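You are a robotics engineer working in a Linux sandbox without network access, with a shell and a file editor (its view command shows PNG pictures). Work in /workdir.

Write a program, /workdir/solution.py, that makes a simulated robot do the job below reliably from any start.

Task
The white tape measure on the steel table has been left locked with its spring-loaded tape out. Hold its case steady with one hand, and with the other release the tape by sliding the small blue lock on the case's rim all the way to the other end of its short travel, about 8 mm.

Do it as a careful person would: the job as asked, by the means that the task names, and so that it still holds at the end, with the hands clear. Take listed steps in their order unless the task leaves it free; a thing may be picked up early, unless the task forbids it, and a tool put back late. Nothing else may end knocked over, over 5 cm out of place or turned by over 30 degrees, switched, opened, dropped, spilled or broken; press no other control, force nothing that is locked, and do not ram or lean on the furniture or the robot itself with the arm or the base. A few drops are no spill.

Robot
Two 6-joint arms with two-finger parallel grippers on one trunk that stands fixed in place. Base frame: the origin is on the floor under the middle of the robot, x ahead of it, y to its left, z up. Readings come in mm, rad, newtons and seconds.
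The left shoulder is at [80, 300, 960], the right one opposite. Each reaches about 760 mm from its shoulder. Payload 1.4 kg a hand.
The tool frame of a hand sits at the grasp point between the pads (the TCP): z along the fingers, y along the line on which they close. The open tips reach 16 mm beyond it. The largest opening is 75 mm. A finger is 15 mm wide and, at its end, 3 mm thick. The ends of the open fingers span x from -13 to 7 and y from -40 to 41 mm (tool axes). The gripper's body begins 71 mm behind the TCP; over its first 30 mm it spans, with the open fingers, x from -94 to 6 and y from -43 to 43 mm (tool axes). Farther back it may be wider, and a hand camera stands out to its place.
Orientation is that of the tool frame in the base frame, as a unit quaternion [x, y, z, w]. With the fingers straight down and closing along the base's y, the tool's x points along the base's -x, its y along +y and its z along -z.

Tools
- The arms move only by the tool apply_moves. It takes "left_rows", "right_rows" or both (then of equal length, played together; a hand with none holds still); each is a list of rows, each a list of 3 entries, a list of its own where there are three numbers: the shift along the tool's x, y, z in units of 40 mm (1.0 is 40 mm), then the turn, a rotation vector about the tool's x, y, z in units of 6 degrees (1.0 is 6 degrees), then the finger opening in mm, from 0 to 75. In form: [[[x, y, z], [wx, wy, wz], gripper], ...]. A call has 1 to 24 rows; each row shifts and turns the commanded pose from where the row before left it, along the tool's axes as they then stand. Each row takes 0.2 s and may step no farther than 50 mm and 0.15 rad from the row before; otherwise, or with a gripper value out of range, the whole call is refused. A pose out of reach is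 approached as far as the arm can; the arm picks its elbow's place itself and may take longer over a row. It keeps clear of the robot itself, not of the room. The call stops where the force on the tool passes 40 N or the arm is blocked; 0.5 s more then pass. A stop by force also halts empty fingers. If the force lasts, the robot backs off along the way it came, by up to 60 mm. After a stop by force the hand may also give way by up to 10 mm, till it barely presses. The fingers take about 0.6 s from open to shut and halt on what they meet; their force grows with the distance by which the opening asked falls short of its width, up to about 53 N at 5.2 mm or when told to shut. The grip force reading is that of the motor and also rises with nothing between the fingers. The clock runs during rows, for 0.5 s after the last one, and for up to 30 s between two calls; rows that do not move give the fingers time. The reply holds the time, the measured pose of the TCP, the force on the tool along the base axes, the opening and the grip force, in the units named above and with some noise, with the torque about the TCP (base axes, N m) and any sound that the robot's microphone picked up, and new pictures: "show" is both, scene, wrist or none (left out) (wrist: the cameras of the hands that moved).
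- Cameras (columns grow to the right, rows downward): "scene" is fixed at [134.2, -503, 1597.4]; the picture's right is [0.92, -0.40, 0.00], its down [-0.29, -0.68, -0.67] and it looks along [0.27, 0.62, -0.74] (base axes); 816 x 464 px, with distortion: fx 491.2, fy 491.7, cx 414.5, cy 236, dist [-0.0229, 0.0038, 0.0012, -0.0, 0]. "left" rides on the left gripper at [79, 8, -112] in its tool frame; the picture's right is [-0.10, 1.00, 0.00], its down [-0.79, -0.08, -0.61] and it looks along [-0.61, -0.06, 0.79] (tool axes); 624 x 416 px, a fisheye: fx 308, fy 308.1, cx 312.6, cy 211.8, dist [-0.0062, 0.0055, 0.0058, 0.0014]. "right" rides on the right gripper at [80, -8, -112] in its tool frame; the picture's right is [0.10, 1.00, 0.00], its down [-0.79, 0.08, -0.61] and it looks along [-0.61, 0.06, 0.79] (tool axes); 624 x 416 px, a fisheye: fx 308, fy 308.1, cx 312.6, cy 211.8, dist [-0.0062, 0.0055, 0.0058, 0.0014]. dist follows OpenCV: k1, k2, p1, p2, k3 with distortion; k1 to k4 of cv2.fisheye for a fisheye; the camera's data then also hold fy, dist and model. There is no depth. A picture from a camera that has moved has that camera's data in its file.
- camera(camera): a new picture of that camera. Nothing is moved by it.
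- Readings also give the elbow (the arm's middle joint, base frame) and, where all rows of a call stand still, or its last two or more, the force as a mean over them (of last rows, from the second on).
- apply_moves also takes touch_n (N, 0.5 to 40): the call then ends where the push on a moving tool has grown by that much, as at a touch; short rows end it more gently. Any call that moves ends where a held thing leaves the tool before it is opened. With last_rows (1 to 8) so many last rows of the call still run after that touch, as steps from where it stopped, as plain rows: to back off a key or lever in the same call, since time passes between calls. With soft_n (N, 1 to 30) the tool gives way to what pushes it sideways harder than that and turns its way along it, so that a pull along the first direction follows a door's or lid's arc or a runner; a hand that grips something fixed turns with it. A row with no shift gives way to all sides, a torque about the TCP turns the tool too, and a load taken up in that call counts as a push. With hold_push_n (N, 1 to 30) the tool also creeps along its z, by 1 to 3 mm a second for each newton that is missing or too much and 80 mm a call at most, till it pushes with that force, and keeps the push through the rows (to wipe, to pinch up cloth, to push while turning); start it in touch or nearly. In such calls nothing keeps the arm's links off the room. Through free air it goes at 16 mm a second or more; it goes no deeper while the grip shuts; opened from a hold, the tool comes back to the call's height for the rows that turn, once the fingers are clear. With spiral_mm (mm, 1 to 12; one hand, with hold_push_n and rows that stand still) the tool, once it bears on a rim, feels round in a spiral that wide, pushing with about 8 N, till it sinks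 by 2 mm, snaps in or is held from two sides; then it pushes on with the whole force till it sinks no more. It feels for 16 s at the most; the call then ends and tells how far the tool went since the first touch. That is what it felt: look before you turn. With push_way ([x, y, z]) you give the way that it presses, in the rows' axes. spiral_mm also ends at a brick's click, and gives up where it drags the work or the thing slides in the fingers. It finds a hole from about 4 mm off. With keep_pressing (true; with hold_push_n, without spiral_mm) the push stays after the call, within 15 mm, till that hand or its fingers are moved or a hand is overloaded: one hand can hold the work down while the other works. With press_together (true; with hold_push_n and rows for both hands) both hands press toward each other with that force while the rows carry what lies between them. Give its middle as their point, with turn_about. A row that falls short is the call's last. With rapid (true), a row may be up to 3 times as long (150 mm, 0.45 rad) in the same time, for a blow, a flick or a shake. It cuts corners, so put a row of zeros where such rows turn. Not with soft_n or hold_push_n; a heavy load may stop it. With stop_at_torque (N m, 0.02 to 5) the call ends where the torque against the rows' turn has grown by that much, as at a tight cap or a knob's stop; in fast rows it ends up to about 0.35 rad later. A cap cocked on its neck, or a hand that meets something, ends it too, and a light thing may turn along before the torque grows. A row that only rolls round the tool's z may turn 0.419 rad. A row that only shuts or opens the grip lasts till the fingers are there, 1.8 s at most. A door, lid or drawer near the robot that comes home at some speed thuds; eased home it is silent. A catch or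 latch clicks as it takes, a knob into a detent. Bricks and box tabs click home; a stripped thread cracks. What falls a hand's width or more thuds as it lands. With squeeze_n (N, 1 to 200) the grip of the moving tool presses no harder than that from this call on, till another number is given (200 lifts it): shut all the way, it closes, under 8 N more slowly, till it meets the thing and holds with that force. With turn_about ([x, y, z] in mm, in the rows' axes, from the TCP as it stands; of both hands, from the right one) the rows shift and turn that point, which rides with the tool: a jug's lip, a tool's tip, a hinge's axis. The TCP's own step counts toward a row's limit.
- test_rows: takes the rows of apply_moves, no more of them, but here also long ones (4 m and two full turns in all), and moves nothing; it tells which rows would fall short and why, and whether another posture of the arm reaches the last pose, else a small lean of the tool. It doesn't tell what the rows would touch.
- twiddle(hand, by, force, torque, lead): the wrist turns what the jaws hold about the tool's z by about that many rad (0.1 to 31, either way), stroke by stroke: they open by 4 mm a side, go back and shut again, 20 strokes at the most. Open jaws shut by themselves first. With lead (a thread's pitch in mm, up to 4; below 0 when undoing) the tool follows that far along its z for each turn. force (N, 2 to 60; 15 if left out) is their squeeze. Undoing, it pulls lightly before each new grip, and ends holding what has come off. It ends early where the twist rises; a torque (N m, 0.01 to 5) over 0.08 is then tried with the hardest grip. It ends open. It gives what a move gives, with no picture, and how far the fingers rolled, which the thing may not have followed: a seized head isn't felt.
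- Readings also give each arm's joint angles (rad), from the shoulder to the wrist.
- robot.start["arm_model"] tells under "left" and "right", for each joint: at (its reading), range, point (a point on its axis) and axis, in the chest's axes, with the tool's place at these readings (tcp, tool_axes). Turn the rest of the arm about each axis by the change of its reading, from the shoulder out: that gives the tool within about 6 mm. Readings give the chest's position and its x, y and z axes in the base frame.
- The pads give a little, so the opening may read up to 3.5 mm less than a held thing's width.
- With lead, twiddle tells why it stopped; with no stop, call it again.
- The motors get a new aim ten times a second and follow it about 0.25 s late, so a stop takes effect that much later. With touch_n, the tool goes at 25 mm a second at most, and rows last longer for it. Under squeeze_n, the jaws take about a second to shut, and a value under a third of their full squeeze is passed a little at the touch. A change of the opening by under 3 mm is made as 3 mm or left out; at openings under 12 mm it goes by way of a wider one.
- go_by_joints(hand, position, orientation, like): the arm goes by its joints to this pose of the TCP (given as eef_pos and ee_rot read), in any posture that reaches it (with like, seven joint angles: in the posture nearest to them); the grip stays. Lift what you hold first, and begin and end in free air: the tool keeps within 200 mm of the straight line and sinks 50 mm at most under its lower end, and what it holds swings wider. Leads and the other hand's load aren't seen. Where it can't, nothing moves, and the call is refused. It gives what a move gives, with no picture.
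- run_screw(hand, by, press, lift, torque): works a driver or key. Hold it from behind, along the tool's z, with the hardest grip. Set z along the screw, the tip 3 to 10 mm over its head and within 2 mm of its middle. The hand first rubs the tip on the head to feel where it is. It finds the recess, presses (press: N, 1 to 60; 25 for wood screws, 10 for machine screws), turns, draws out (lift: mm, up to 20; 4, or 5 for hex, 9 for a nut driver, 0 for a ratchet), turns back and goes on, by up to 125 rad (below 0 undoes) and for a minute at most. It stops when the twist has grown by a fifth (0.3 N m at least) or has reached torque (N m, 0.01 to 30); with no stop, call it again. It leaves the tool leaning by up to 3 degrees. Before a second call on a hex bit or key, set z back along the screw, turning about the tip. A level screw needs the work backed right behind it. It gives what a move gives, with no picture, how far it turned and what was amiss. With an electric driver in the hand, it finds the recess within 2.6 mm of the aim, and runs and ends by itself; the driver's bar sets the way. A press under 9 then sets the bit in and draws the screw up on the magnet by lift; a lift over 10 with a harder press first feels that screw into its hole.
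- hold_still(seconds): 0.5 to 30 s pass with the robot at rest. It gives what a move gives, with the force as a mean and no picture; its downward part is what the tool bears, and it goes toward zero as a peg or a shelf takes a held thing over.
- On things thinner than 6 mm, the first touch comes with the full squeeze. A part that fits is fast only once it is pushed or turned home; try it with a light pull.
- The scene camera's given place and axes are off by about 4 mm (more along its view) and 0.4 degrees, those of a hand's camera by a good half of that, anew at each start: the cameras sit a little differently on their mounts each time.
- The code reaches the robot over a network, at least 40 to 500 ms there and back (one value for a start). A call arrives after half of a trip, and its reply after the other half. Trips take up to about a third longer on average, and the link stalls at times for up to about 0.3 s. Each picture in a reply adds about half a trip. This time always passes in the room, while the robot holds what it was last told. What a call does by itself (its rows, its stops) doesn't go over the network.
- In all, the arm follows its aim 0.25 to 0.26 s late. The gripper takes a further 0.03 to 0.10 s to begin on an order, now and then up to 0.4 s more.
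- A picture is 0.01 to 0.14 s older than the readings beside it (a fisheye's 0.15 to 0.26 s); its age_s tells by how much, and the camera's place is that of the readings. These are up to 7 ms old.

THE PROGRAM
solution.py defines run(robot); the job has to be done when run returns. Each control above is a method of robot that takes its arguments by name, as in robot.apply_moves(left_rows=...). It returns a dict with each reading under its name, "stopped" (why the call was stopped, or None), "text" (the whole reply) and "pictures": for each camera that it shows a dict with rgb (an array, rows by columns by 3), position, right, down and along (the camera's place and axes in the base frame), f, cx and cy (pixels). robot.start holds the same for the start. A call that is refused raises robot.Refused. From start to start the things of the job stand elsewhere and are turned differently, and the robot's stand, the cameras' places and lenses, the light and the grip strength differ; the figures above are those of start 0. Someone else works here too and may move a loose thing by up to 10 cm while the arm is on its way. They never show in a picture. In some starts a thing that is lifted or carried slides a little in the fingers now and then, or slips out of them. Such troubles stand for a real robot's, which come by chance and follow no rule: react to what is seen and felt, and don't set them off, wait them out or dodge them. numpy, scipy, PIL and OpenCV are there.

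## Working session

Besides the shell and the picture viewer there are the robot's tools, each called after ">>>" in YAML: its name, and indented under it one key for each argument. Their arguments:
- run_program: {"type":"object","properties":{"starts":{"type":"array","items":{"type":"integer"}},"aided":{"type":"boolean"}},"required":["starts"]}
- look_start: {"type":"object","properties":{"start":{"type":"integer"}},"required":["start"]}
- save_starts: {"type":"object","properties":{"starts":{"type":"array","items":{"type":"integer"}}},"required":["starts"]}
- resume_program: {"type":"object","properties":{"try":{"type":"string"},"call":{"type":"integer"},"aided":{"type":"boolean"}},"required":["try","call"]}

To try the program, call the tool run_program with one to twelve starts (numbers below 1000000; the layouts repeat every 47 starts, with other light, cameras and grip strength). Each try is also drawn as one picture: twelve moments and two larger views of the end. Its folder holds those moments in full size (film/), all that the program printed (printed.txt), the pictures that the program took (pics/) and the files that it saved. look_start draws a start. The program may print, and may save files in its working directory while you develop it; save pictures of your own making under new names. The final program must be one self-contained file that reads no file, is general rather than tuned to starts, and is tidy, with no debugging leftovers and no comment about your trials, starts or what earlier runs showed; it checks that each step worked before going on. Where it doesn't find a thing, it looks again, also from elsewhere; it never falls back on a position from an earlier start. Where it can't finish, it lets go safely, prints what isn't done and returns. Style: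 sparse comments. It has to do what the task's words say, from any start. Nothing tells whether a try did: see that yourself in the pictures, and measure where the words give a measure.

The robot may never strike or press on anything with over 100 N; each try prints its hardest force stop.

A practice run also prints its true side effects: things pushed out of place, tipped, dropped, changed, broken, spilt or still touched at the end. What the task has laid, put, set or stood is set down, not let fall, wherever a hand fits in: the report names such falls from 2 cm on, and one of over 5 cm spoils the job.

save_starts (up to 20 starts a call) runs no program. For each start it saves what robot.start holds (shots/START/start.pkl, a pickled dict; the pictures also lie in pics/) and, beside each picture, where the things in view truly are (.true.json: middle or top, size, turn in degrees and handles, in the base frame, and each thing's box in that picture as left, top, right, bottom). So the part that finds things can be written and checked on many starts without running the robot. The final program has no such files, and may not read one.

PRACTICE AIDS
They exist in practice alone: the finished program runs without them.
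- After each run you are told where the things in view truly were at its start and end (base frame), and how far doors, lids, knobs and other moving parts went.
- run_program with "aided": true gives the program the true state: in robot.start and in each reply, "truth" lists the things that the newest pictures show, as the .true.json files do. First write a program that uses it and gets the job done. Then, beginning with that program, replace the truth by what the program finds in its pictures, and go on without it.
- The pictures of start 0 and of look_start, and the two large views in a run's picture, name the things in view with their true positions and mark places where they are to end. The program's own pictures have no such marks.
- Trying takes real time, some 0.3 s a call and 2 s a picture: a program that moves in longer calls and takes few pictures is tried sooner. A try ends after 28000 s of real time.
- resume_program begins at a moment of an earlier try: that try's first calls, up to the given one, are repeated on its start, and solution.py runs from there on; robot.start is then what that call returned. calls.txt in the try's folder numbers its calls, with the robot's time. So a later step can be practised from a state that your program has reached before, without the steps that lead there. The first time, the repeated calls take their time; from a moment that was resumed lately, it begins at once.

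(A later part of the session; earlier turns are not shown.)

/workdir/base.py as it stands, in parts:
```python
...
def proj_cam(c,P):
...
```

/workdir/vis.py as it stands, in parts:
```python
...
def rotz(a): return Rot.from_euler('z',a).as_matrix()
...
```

View /workdir/view/a.png

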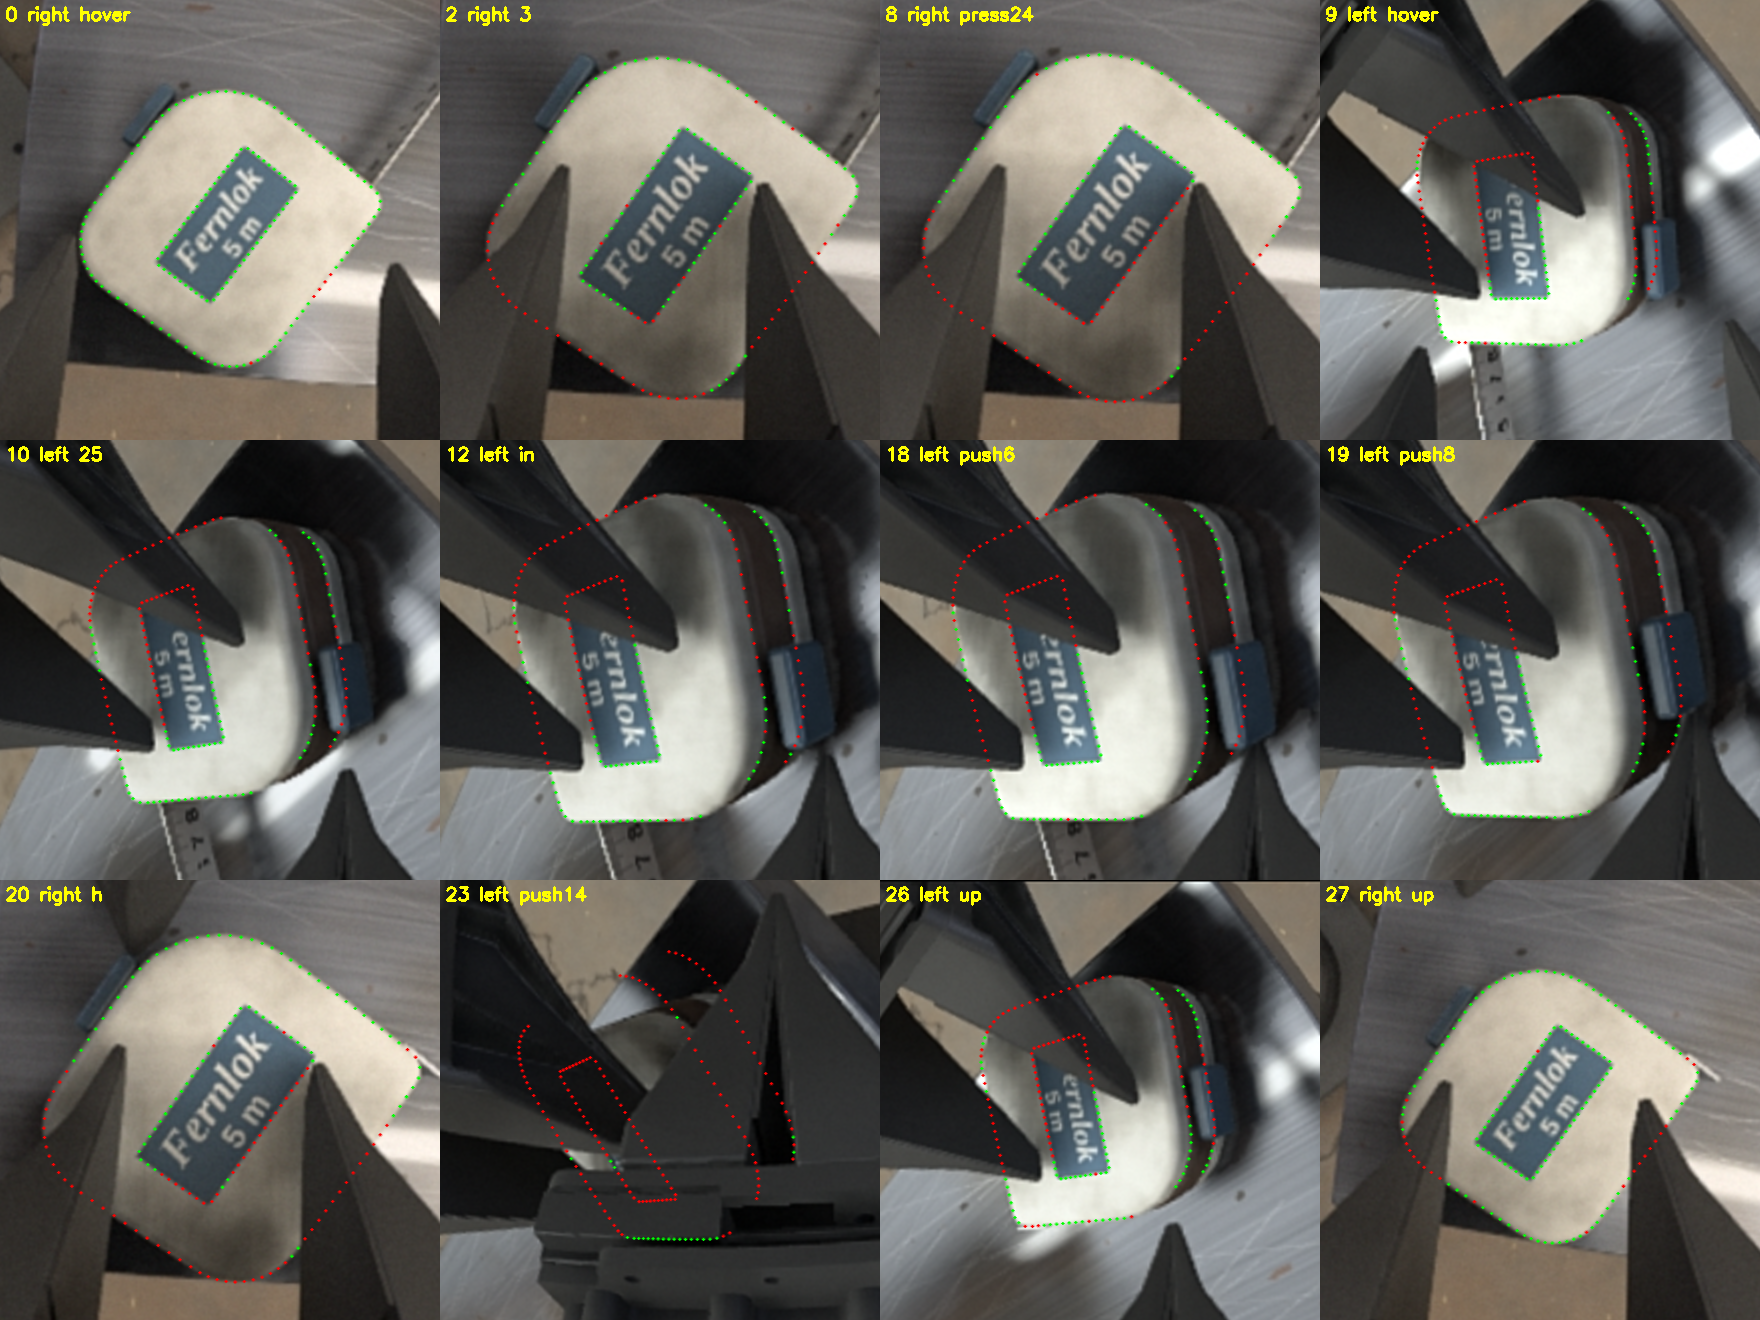

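View /workdir/runs/009_start15/film.png

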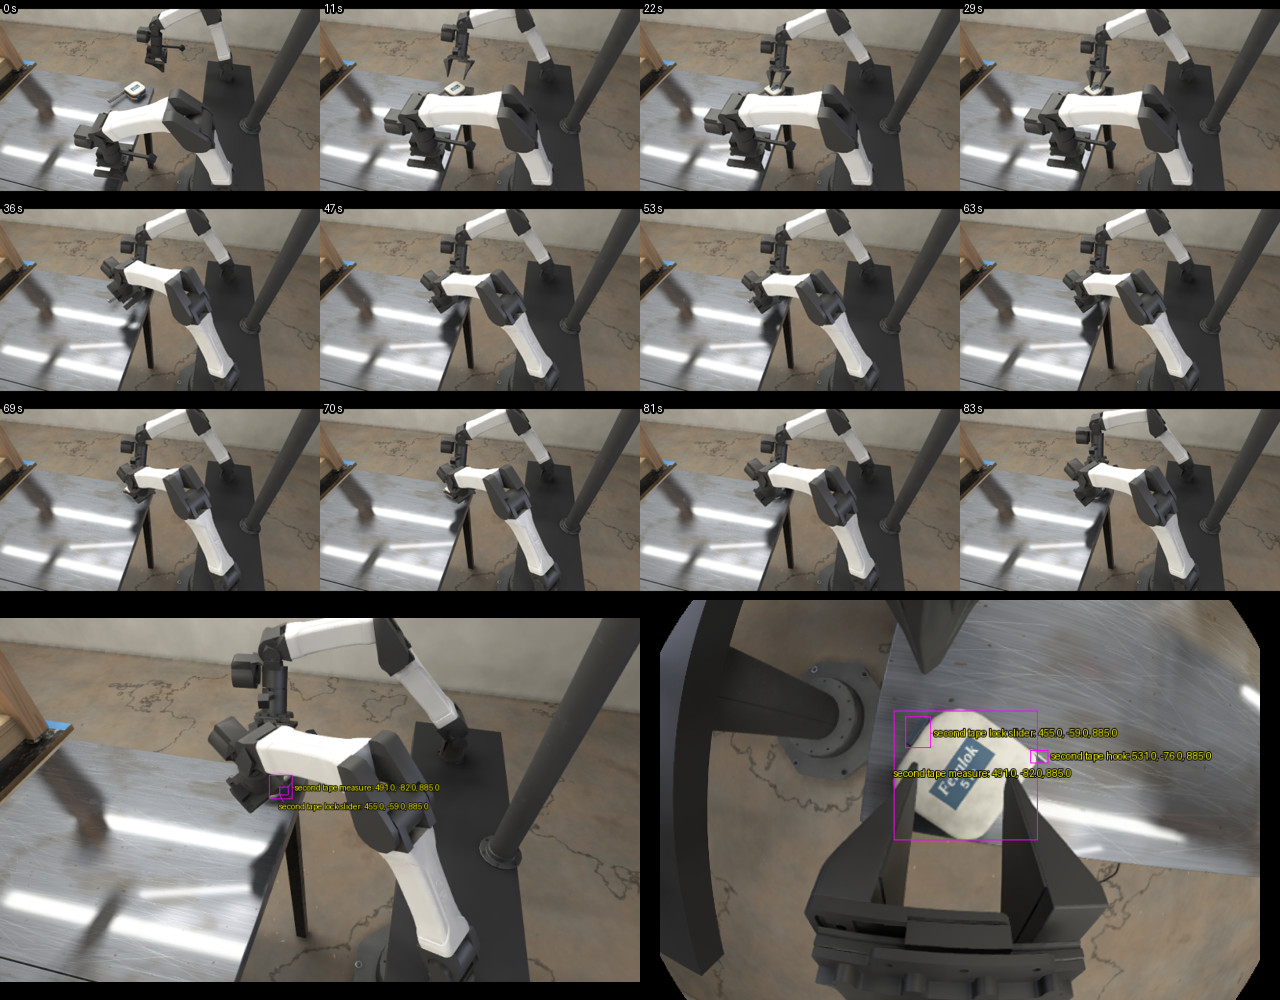

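```bash
cd /workdir && ls shots/0 shots/0/pics 2>/dev/null; cat shots/0/pics/*scene.true.json | head -80; cat t3.py; cat runs/009_start15/calls.txt | head -20
```

```text
shots/0:
pics
start.pkl

shots/0/pics:
000_left.json
000_left.png
000_left.true.json
000_right.json
000_right.png
000_right.true.json
000_scene.json
000_scene.png
000_scene.true.json
{"time_s": 0.0, "things": [{"name": "second tape measure", "centre": [493.0, 166.0, 885.0], "size": [81.0, 77.0, 40.0], "yaw": 120.0, "tilt": 0, "foot_top_z": [865.0, 905.0], "box": [425, 176, 469, 221]}, {"name": "second tape lock slider", "centre": [450.0, 157.0, 885.0], "handles": [[447.0, 156.0, 885.0]], "moves": "slides", "axis": [-0.5, 0.87, 0.0], "now": 8.0, "shut_open": [0.0, 8.0], "box": [424, 202, 434, 213]}, {"name": "second tape hook", "centre": [467.0, 281.0, 885.0], "handles": [[464.0, 302.0, 885.0]], "moves": "slides", "axis": [-0.5, 0.87, 0.0], "now": 90.5, "shut_open": [0.0, 275.0], "box": [409, 169, 427, 181]}, {"name": "second fourth tape length", "centre": [498.0, 222.0, 885.0], "moves": "slides", "axis": [-0.5, 0.87, 0.0], "now": 35.5, "shut_open": [0.0, 220.0], "box": [427, 174, 437, 184]}]}from base import *
exec(open('vis.py').read()); exec(open('plan.py').read())
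import json,time
Rs=orientations(); t0=time.time(); PP=push_poses(Rs); print(len(Rs),len(FINGER),time.time()-t0)
pickle.dump((Rs,PP),open('pp.pkl','wb'))
b=hand_balls(0)
low=(np.einsum('nj,kj->nk',Rs[:,2],b[:,:3])-b[:,3])[:,np.linalg.norm(b[:,:3],axis=1)>30].min(1)+PP[:,2]+20
eye=Rs@np.array([80,0,-112])+PP[:,:3]-[0,0,20]; elev=np.degrees(np.arcsin(unit(eye)[:,2]))
good=(PP[:,3]>=6)&(PP[:,4]<.5)&(abs(PP[:,5])<.5)&(low>15)&(elev>15)
ok=(PP[:,3]>=4)&(PP[:,4]<.7)&(abs(PP[:,5])<.7)&(low>15)&(elev>15)
print(good.sum(),ok.sum())
LAY=[]
for s in range(47):
    t=[t for t in json.load(open(f'shots/{s}/pics/000_scene.true.json'))['things'] if t['name'].endswith('measure')][0]
    Rc=rotz(np.radians(t['yaw'])); ce=np.array(t['centre']); o=f"{s} {ce[:2]} n {(t['yaw']+90+180)%360-180:.0f} "; LAY.append((ce,t['yaw']))
    for h in SIDE:
        q,sl,mg=ik(h,PP[:,:3]@Rc.T+ce,Rc@Rs); fe=mg>.15
        o+=f"| {h} d {np.linalg.norm(ce[:2]-[60,-300*SIDE[h]])-20:.0f} good {np.sum(good&fe&(sl>20)):4d} ok {np.sum(ok&fe&(sl>10)):4d} best {sl[good&fe].max() if (good&fe).any() else -99:4.0f} {sl[ok&fe].max() if (ok&fe).any() else -99:4.0f} "
    print(o)
pickle.dump(LAY,open('lay.pkl','wb'))
1 1.9 s apply_moves
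2 3.4 s camera
3 4.0 s camera
4 11.1 s apply_moves
5 12.1 s apply_moves
6 13.3 s apply_moves
7 13.6 s camera
8 15.3 s apply_moves
9 15.7 s camera
10 17.1 s apply_moves
11 17.3 s camera
12 19.4 s apply_moves
13 19.8 s camera
14 21.8 s apply_moves
15 22.1 s camera
16 24.1 s apply_moves
17 24.3 s camera
18 26.4 s apply_moves
19 26.6 s camera
20 28.6 s apply_moves
```

```bash
cd /workdir && cat > t6.py <<'E'
from base import *
import json,glob
exec(open('vis.py').read())
D=[];names=set()
for s in range(47):
    t=json.load(open(glob.glob(f'shots/{s}/pics/*scene.true.json')[0]))
    t=t if isinstance(t,list) else t.get('things',t)
    for x in t: names.add(x['name'])
    c=[x for x in t if x['name'].endswith('measure')]; l=[x for x in t if 'lock' in x['name']]
    if c and l:
        k=[k for k in ('centre','middle','at') if k in l[0]]
        D.append(rotz(-np.radians(c[0]['yaw']))@(np.array(l[0][k[0]])-c[0]['centre']))
print(names); D=np.array(D); print(len(D),D.mean(0),D.std(0))
L=pickle.load(open('runs/009_start15/log.pkl','rb'))
for i in (3,8):
    tag,h,c,f,p,R=L[i]; Rc=f['Rc']; Rk=Rc.T@R; pk=Rc.T@(p-f['pos'])
    print(tag,'z',Rk[:,2],[pk+Rk@[x,y,16] for x in (-6,6.3) for y in (-23,23)])
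lay=pickle.load(open('lay.pkl','rb'))
for i,(c,y) in enumerate(lay[:47]): print(i,c,y,'n',(y+90)%360,'dL %.0f dR %.0f'%(np.hypot(c[0]-60,c[1]-300),np.hypot(c[0]-60,c[1]+300)))
E
python3 t6.py; nproc; free -g
```

```text
{'second tape lock slider', 'second fourth tape length', 'second tape hook', 'second first tape length', 'second tape measure'}
46 [14.   41.98  0.  ] [0.4  0.27 0.  ]
press4 z [ 0.44  0.26 -0.86] [array([-11.18,  23.46,  19.87]), array([ 12.  , -16.27,  19.69]), array([-2.02, 28.78, 26.12]), array([ 21.16, -10.95,  25.94])]
press24 z [ 0.44  0.27 -0.86] [array([-11.56,  23.21,  19.59]), array([ 11.96, -16.32,  19.56]), array([-2.52, 28.59, 25.95]), array([ 21.01, -10.94,  25.92])]
0 [493. 166. 885.] 120.0 n 210.0 dL 453 dR 636
1 [ 561. -106.  885.] -94.0 n 356.0 dL 645 dR 537
2 [556.  23. 885.] -63.0 n 27.0 dL 568 dR 592
3 [508.  75. 885.] -142.0 n 308.0 dL 501 dR 584
4 [547.  43. 885.] 179.0 n 269.0 dL 551 dR 596
5 [621. 244. 885.] -149.0 n 301.0 dL 564 dR 781
6 [627. -58. 885.] 6.0 n 96.0 dL 671 dR 616
7 [621. 186. 885.] -67.0 n 23.0 dL 572 dR 742
8 [518.   9. 885.] -148.0 n 302.0 dL 543 dR 552
9 [609.  33. 885.] -105.0 n 345.0 dL 610 dR 642
10 [610.  63. 885.] -165.0 n 285.0 dL 599 dR 659
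11 [523. -38. 885.] 137.0 n 227.0 dL 573 dR 532
12 [494.  72. 885.] 131.0 n 221.0 dL 490 dR 572
13 [534. 101. 885.] 65.0 n 155.0 dL 514 dR 621
14 [471. -89. 885.] -99.0 n 351.0 dL 566 dR 462
15 [491. -78. 885.] 59.0 n 149.0 dL 573 dR 485
16 [572. 105. 885.] 119.0 n 209.0 dL 548 dR 653
17 [540. -17. 885.] -155.0 n 295.0 dL 575 dR 557
18 [564. 228. 885.] 127.0 n 217.0 dL 509 dR 730
19 [520. -52. 885.] -146.0 n 304.0 dL 579 dR 523
20 [609. 156. 885.] 99.0 n 189.0 dL 568 dR 714
21 [497.  76. 885.] -141.0 n 309.0 dL 491 dR 576
22 [499.  84. 885.] -159.0 n 291.0 dL 489 dR 583
23 [601. 121. 885.] 40.0 n 130.0 dL 570 dR 686
24 [588. 194. 885.] -165.0 n 285.0 dL 539 dR 723
25 [527. 143. 885.] 38.0 n 128.0 dL 493 dR 644
26 [620.  31. 885.] 66.0 n 156.0 dL 621 dR 651
27 [541. 277. 885.] -49.0 n 41.0 dL 482 dR 751
28 [513.  52. 885.] -54.0 n 36.0 dL 516 dR 574
29 [541.  99. 885.] -98.0 n 352.0 dL 521 dR 625
30 [584. 244. 885.] -123.0 n 327.0 dL 527 dR 755
31 [520. -26. 885.] 173.0 n 263.0 dL 564 dR 535
32 [485. 185. 885.] 132.0 n 222.0 dL 440 dR 645
33 [638.  12. 885.] 129.0 n 219.0 dL 646 dR 657
34 [631.  31. 885.] 24.0 n 114.0 dL 631 dR 660
35 [611. -29. 885.] -51.0 n 39.0 dL 642 dR 614
36 [631.  77. 885.] 31.0 n 121.0 dL 613 dR 684
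37 [526. -42. 885.] 64.0 n 154.0 dL 578 dR 533
38 [482.  12. 885.] 89.0 n 179.0 dL 511 dR 525
39 [522. 185. 885.] 36.0 n 126.0 dL 476 dR 670
40 [492.  93. 885.] -49.0 n 41.0 dL 479 dR 584
41 [637.  78. 885.] -113.0 n 337.0 dL 618 dR 690
42 [548. 169. 885.] 136.0 n 226.0 dL 505 dR 677
43 [608. -53. 885.] 19.0 n 109.0 dL 652 dR 601
44 [533. -19. 885.] -57.0 n 33.0 dL 571 dR 550
45 [616.  22. 885.] -13.0 n 77.0 dL 622 dR 643
46 [651. -93. 885.] 97.0 n 187.0 dL 710 dR 626
2
               total        used        free      shared  buff/cache   available
Mem:               3           0           3           0           0           3
Swap:              0           0           0
```

```bash
cd /workdir && cat > t7.py <<'E'
from base import *
import sys
exec(open('vis.py').read())
T=[]
for run,idx in (('009_start15',[(2,14),(9,14),(12,14),(13,14),(19,6),(26,6)]),):
    L=pickle.load(open(f'runs/{run}/log.pkl','rb'))
    for i,cx in idx:
        tag,h,c,f,p,R=L[i]; S=9; half=32
        uv0=proj_cam(c,f['t']+f['R']@[cx,42,0]); x0,y0=int(uv0[0])-half,int(uv0[1])-half
        im=cv2.warpAffine(c['rgb'][:,:,::-1],np.array([[S,0,-x0*S],[0,S,-y0*S]],float),(2*half*S,2*half*S),flags=cv2.INTER_CUBIC)
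        im=(255*(im/255.)**.6).astype(np.uint8)
        V=np.array([[cx+a*11,42+b*3,d*7] for a in(-1,1) for b in(-1,1) for d in(-1,1)],float)
        U=(proj_cam(c,V@f['R'].T+f['t'])-[x0,y0])*S
        for a in range(8):
            for b in (1,2,4):
                if not a&b: cv2.line(im,tuple(U[a].astype(int).tolist()),tuple(U[a|b].astype(int).tolist()),(0,255,0),1,cv2.LINE_AA)
        T.append(im)
cv2.imwrite('view/a.png',np.vstack([np.hstack(T[:3]),np.hstack(T[3:])]))
E
python3 t7.py
```

```text
(no output)
```

View /workdir/view/a.png

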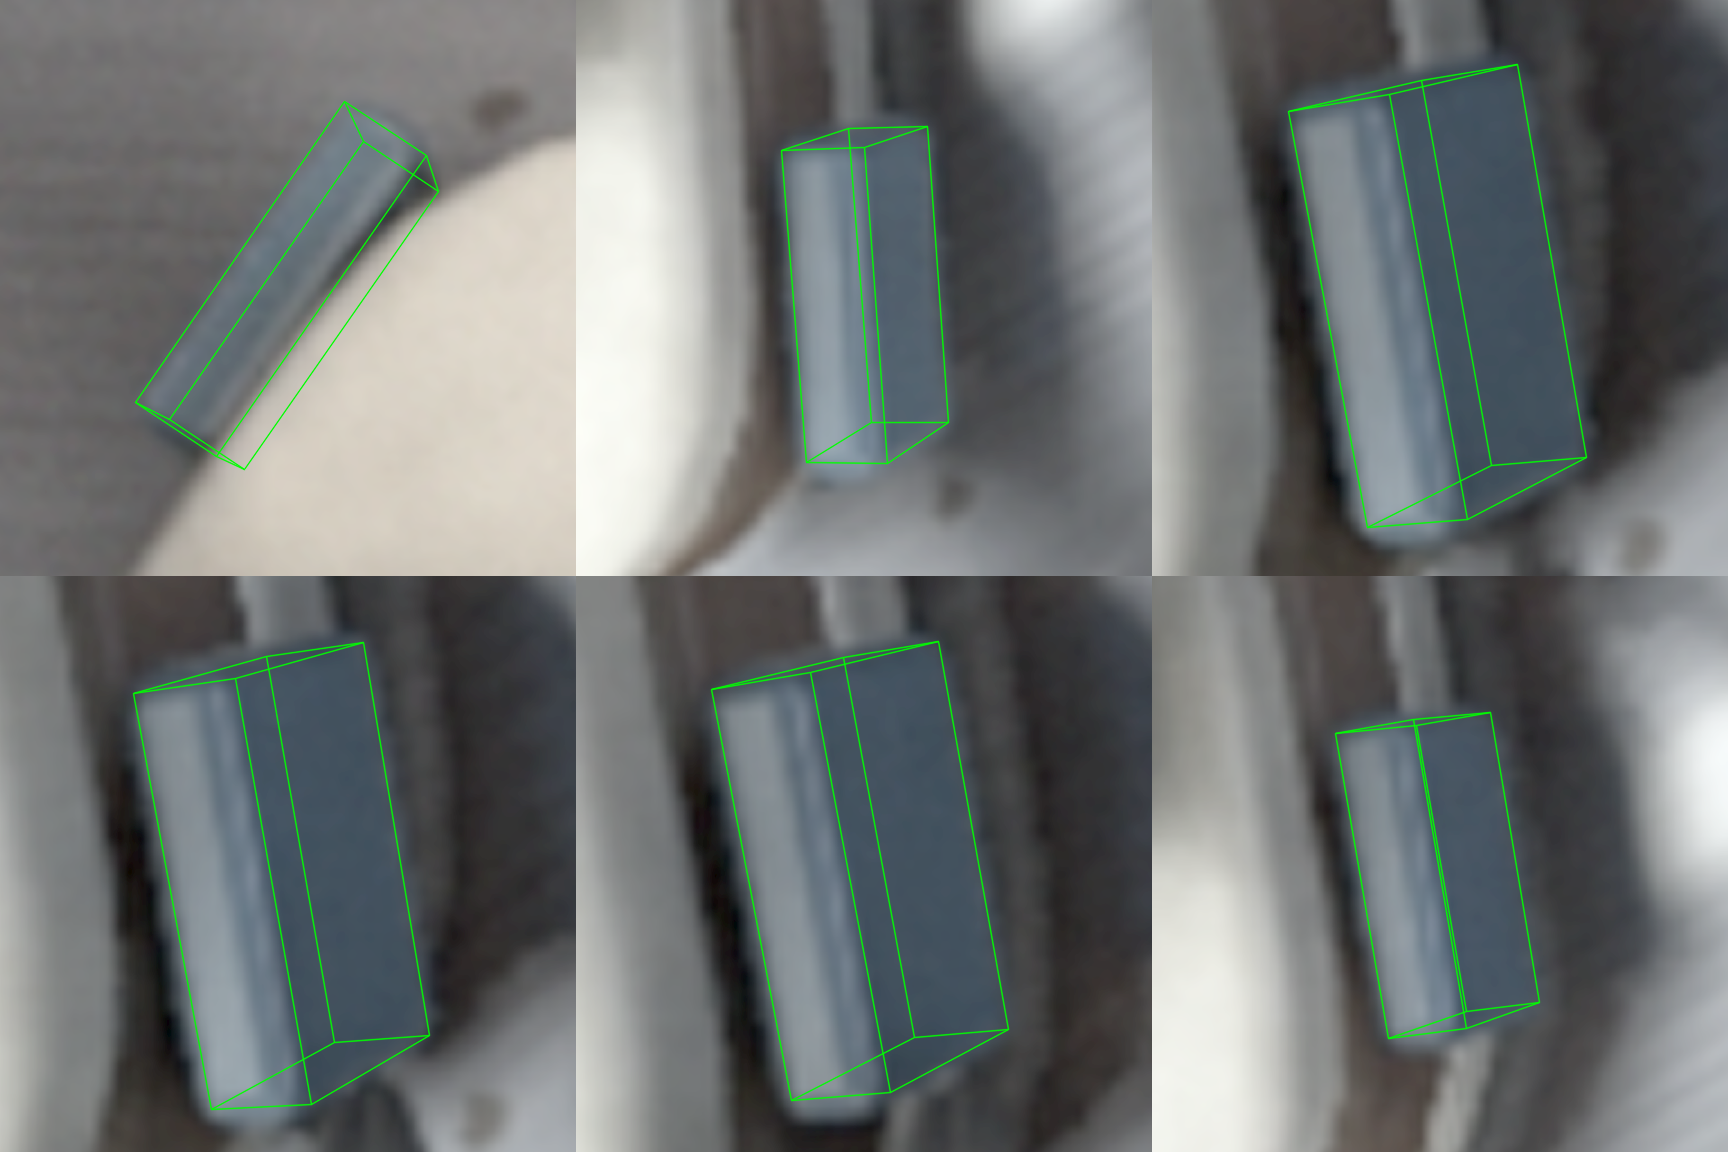

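```bash
cd /workdir && python3 - <<'E'
import cv2,numpy as np
for name,rng in (('a',range(0,24)),('b',range(24,48))):
    T=[]
    for s in rng:
        im=cv2.resize(cv2.imread(f'shots/{s}/pics/000_scene.png'),(480,273),interpolation=cv2.INTER_AREA); cv2.putText(im,str(s),(5,22),0,.8,(0,255,255),2); T.append(im)
    cv2.imwrite(f'view/{name}.png',np.vstack([np.hstack(T[i:i+4]) for i in range(0,24,4)]))
E
```

```text
(no output)
```

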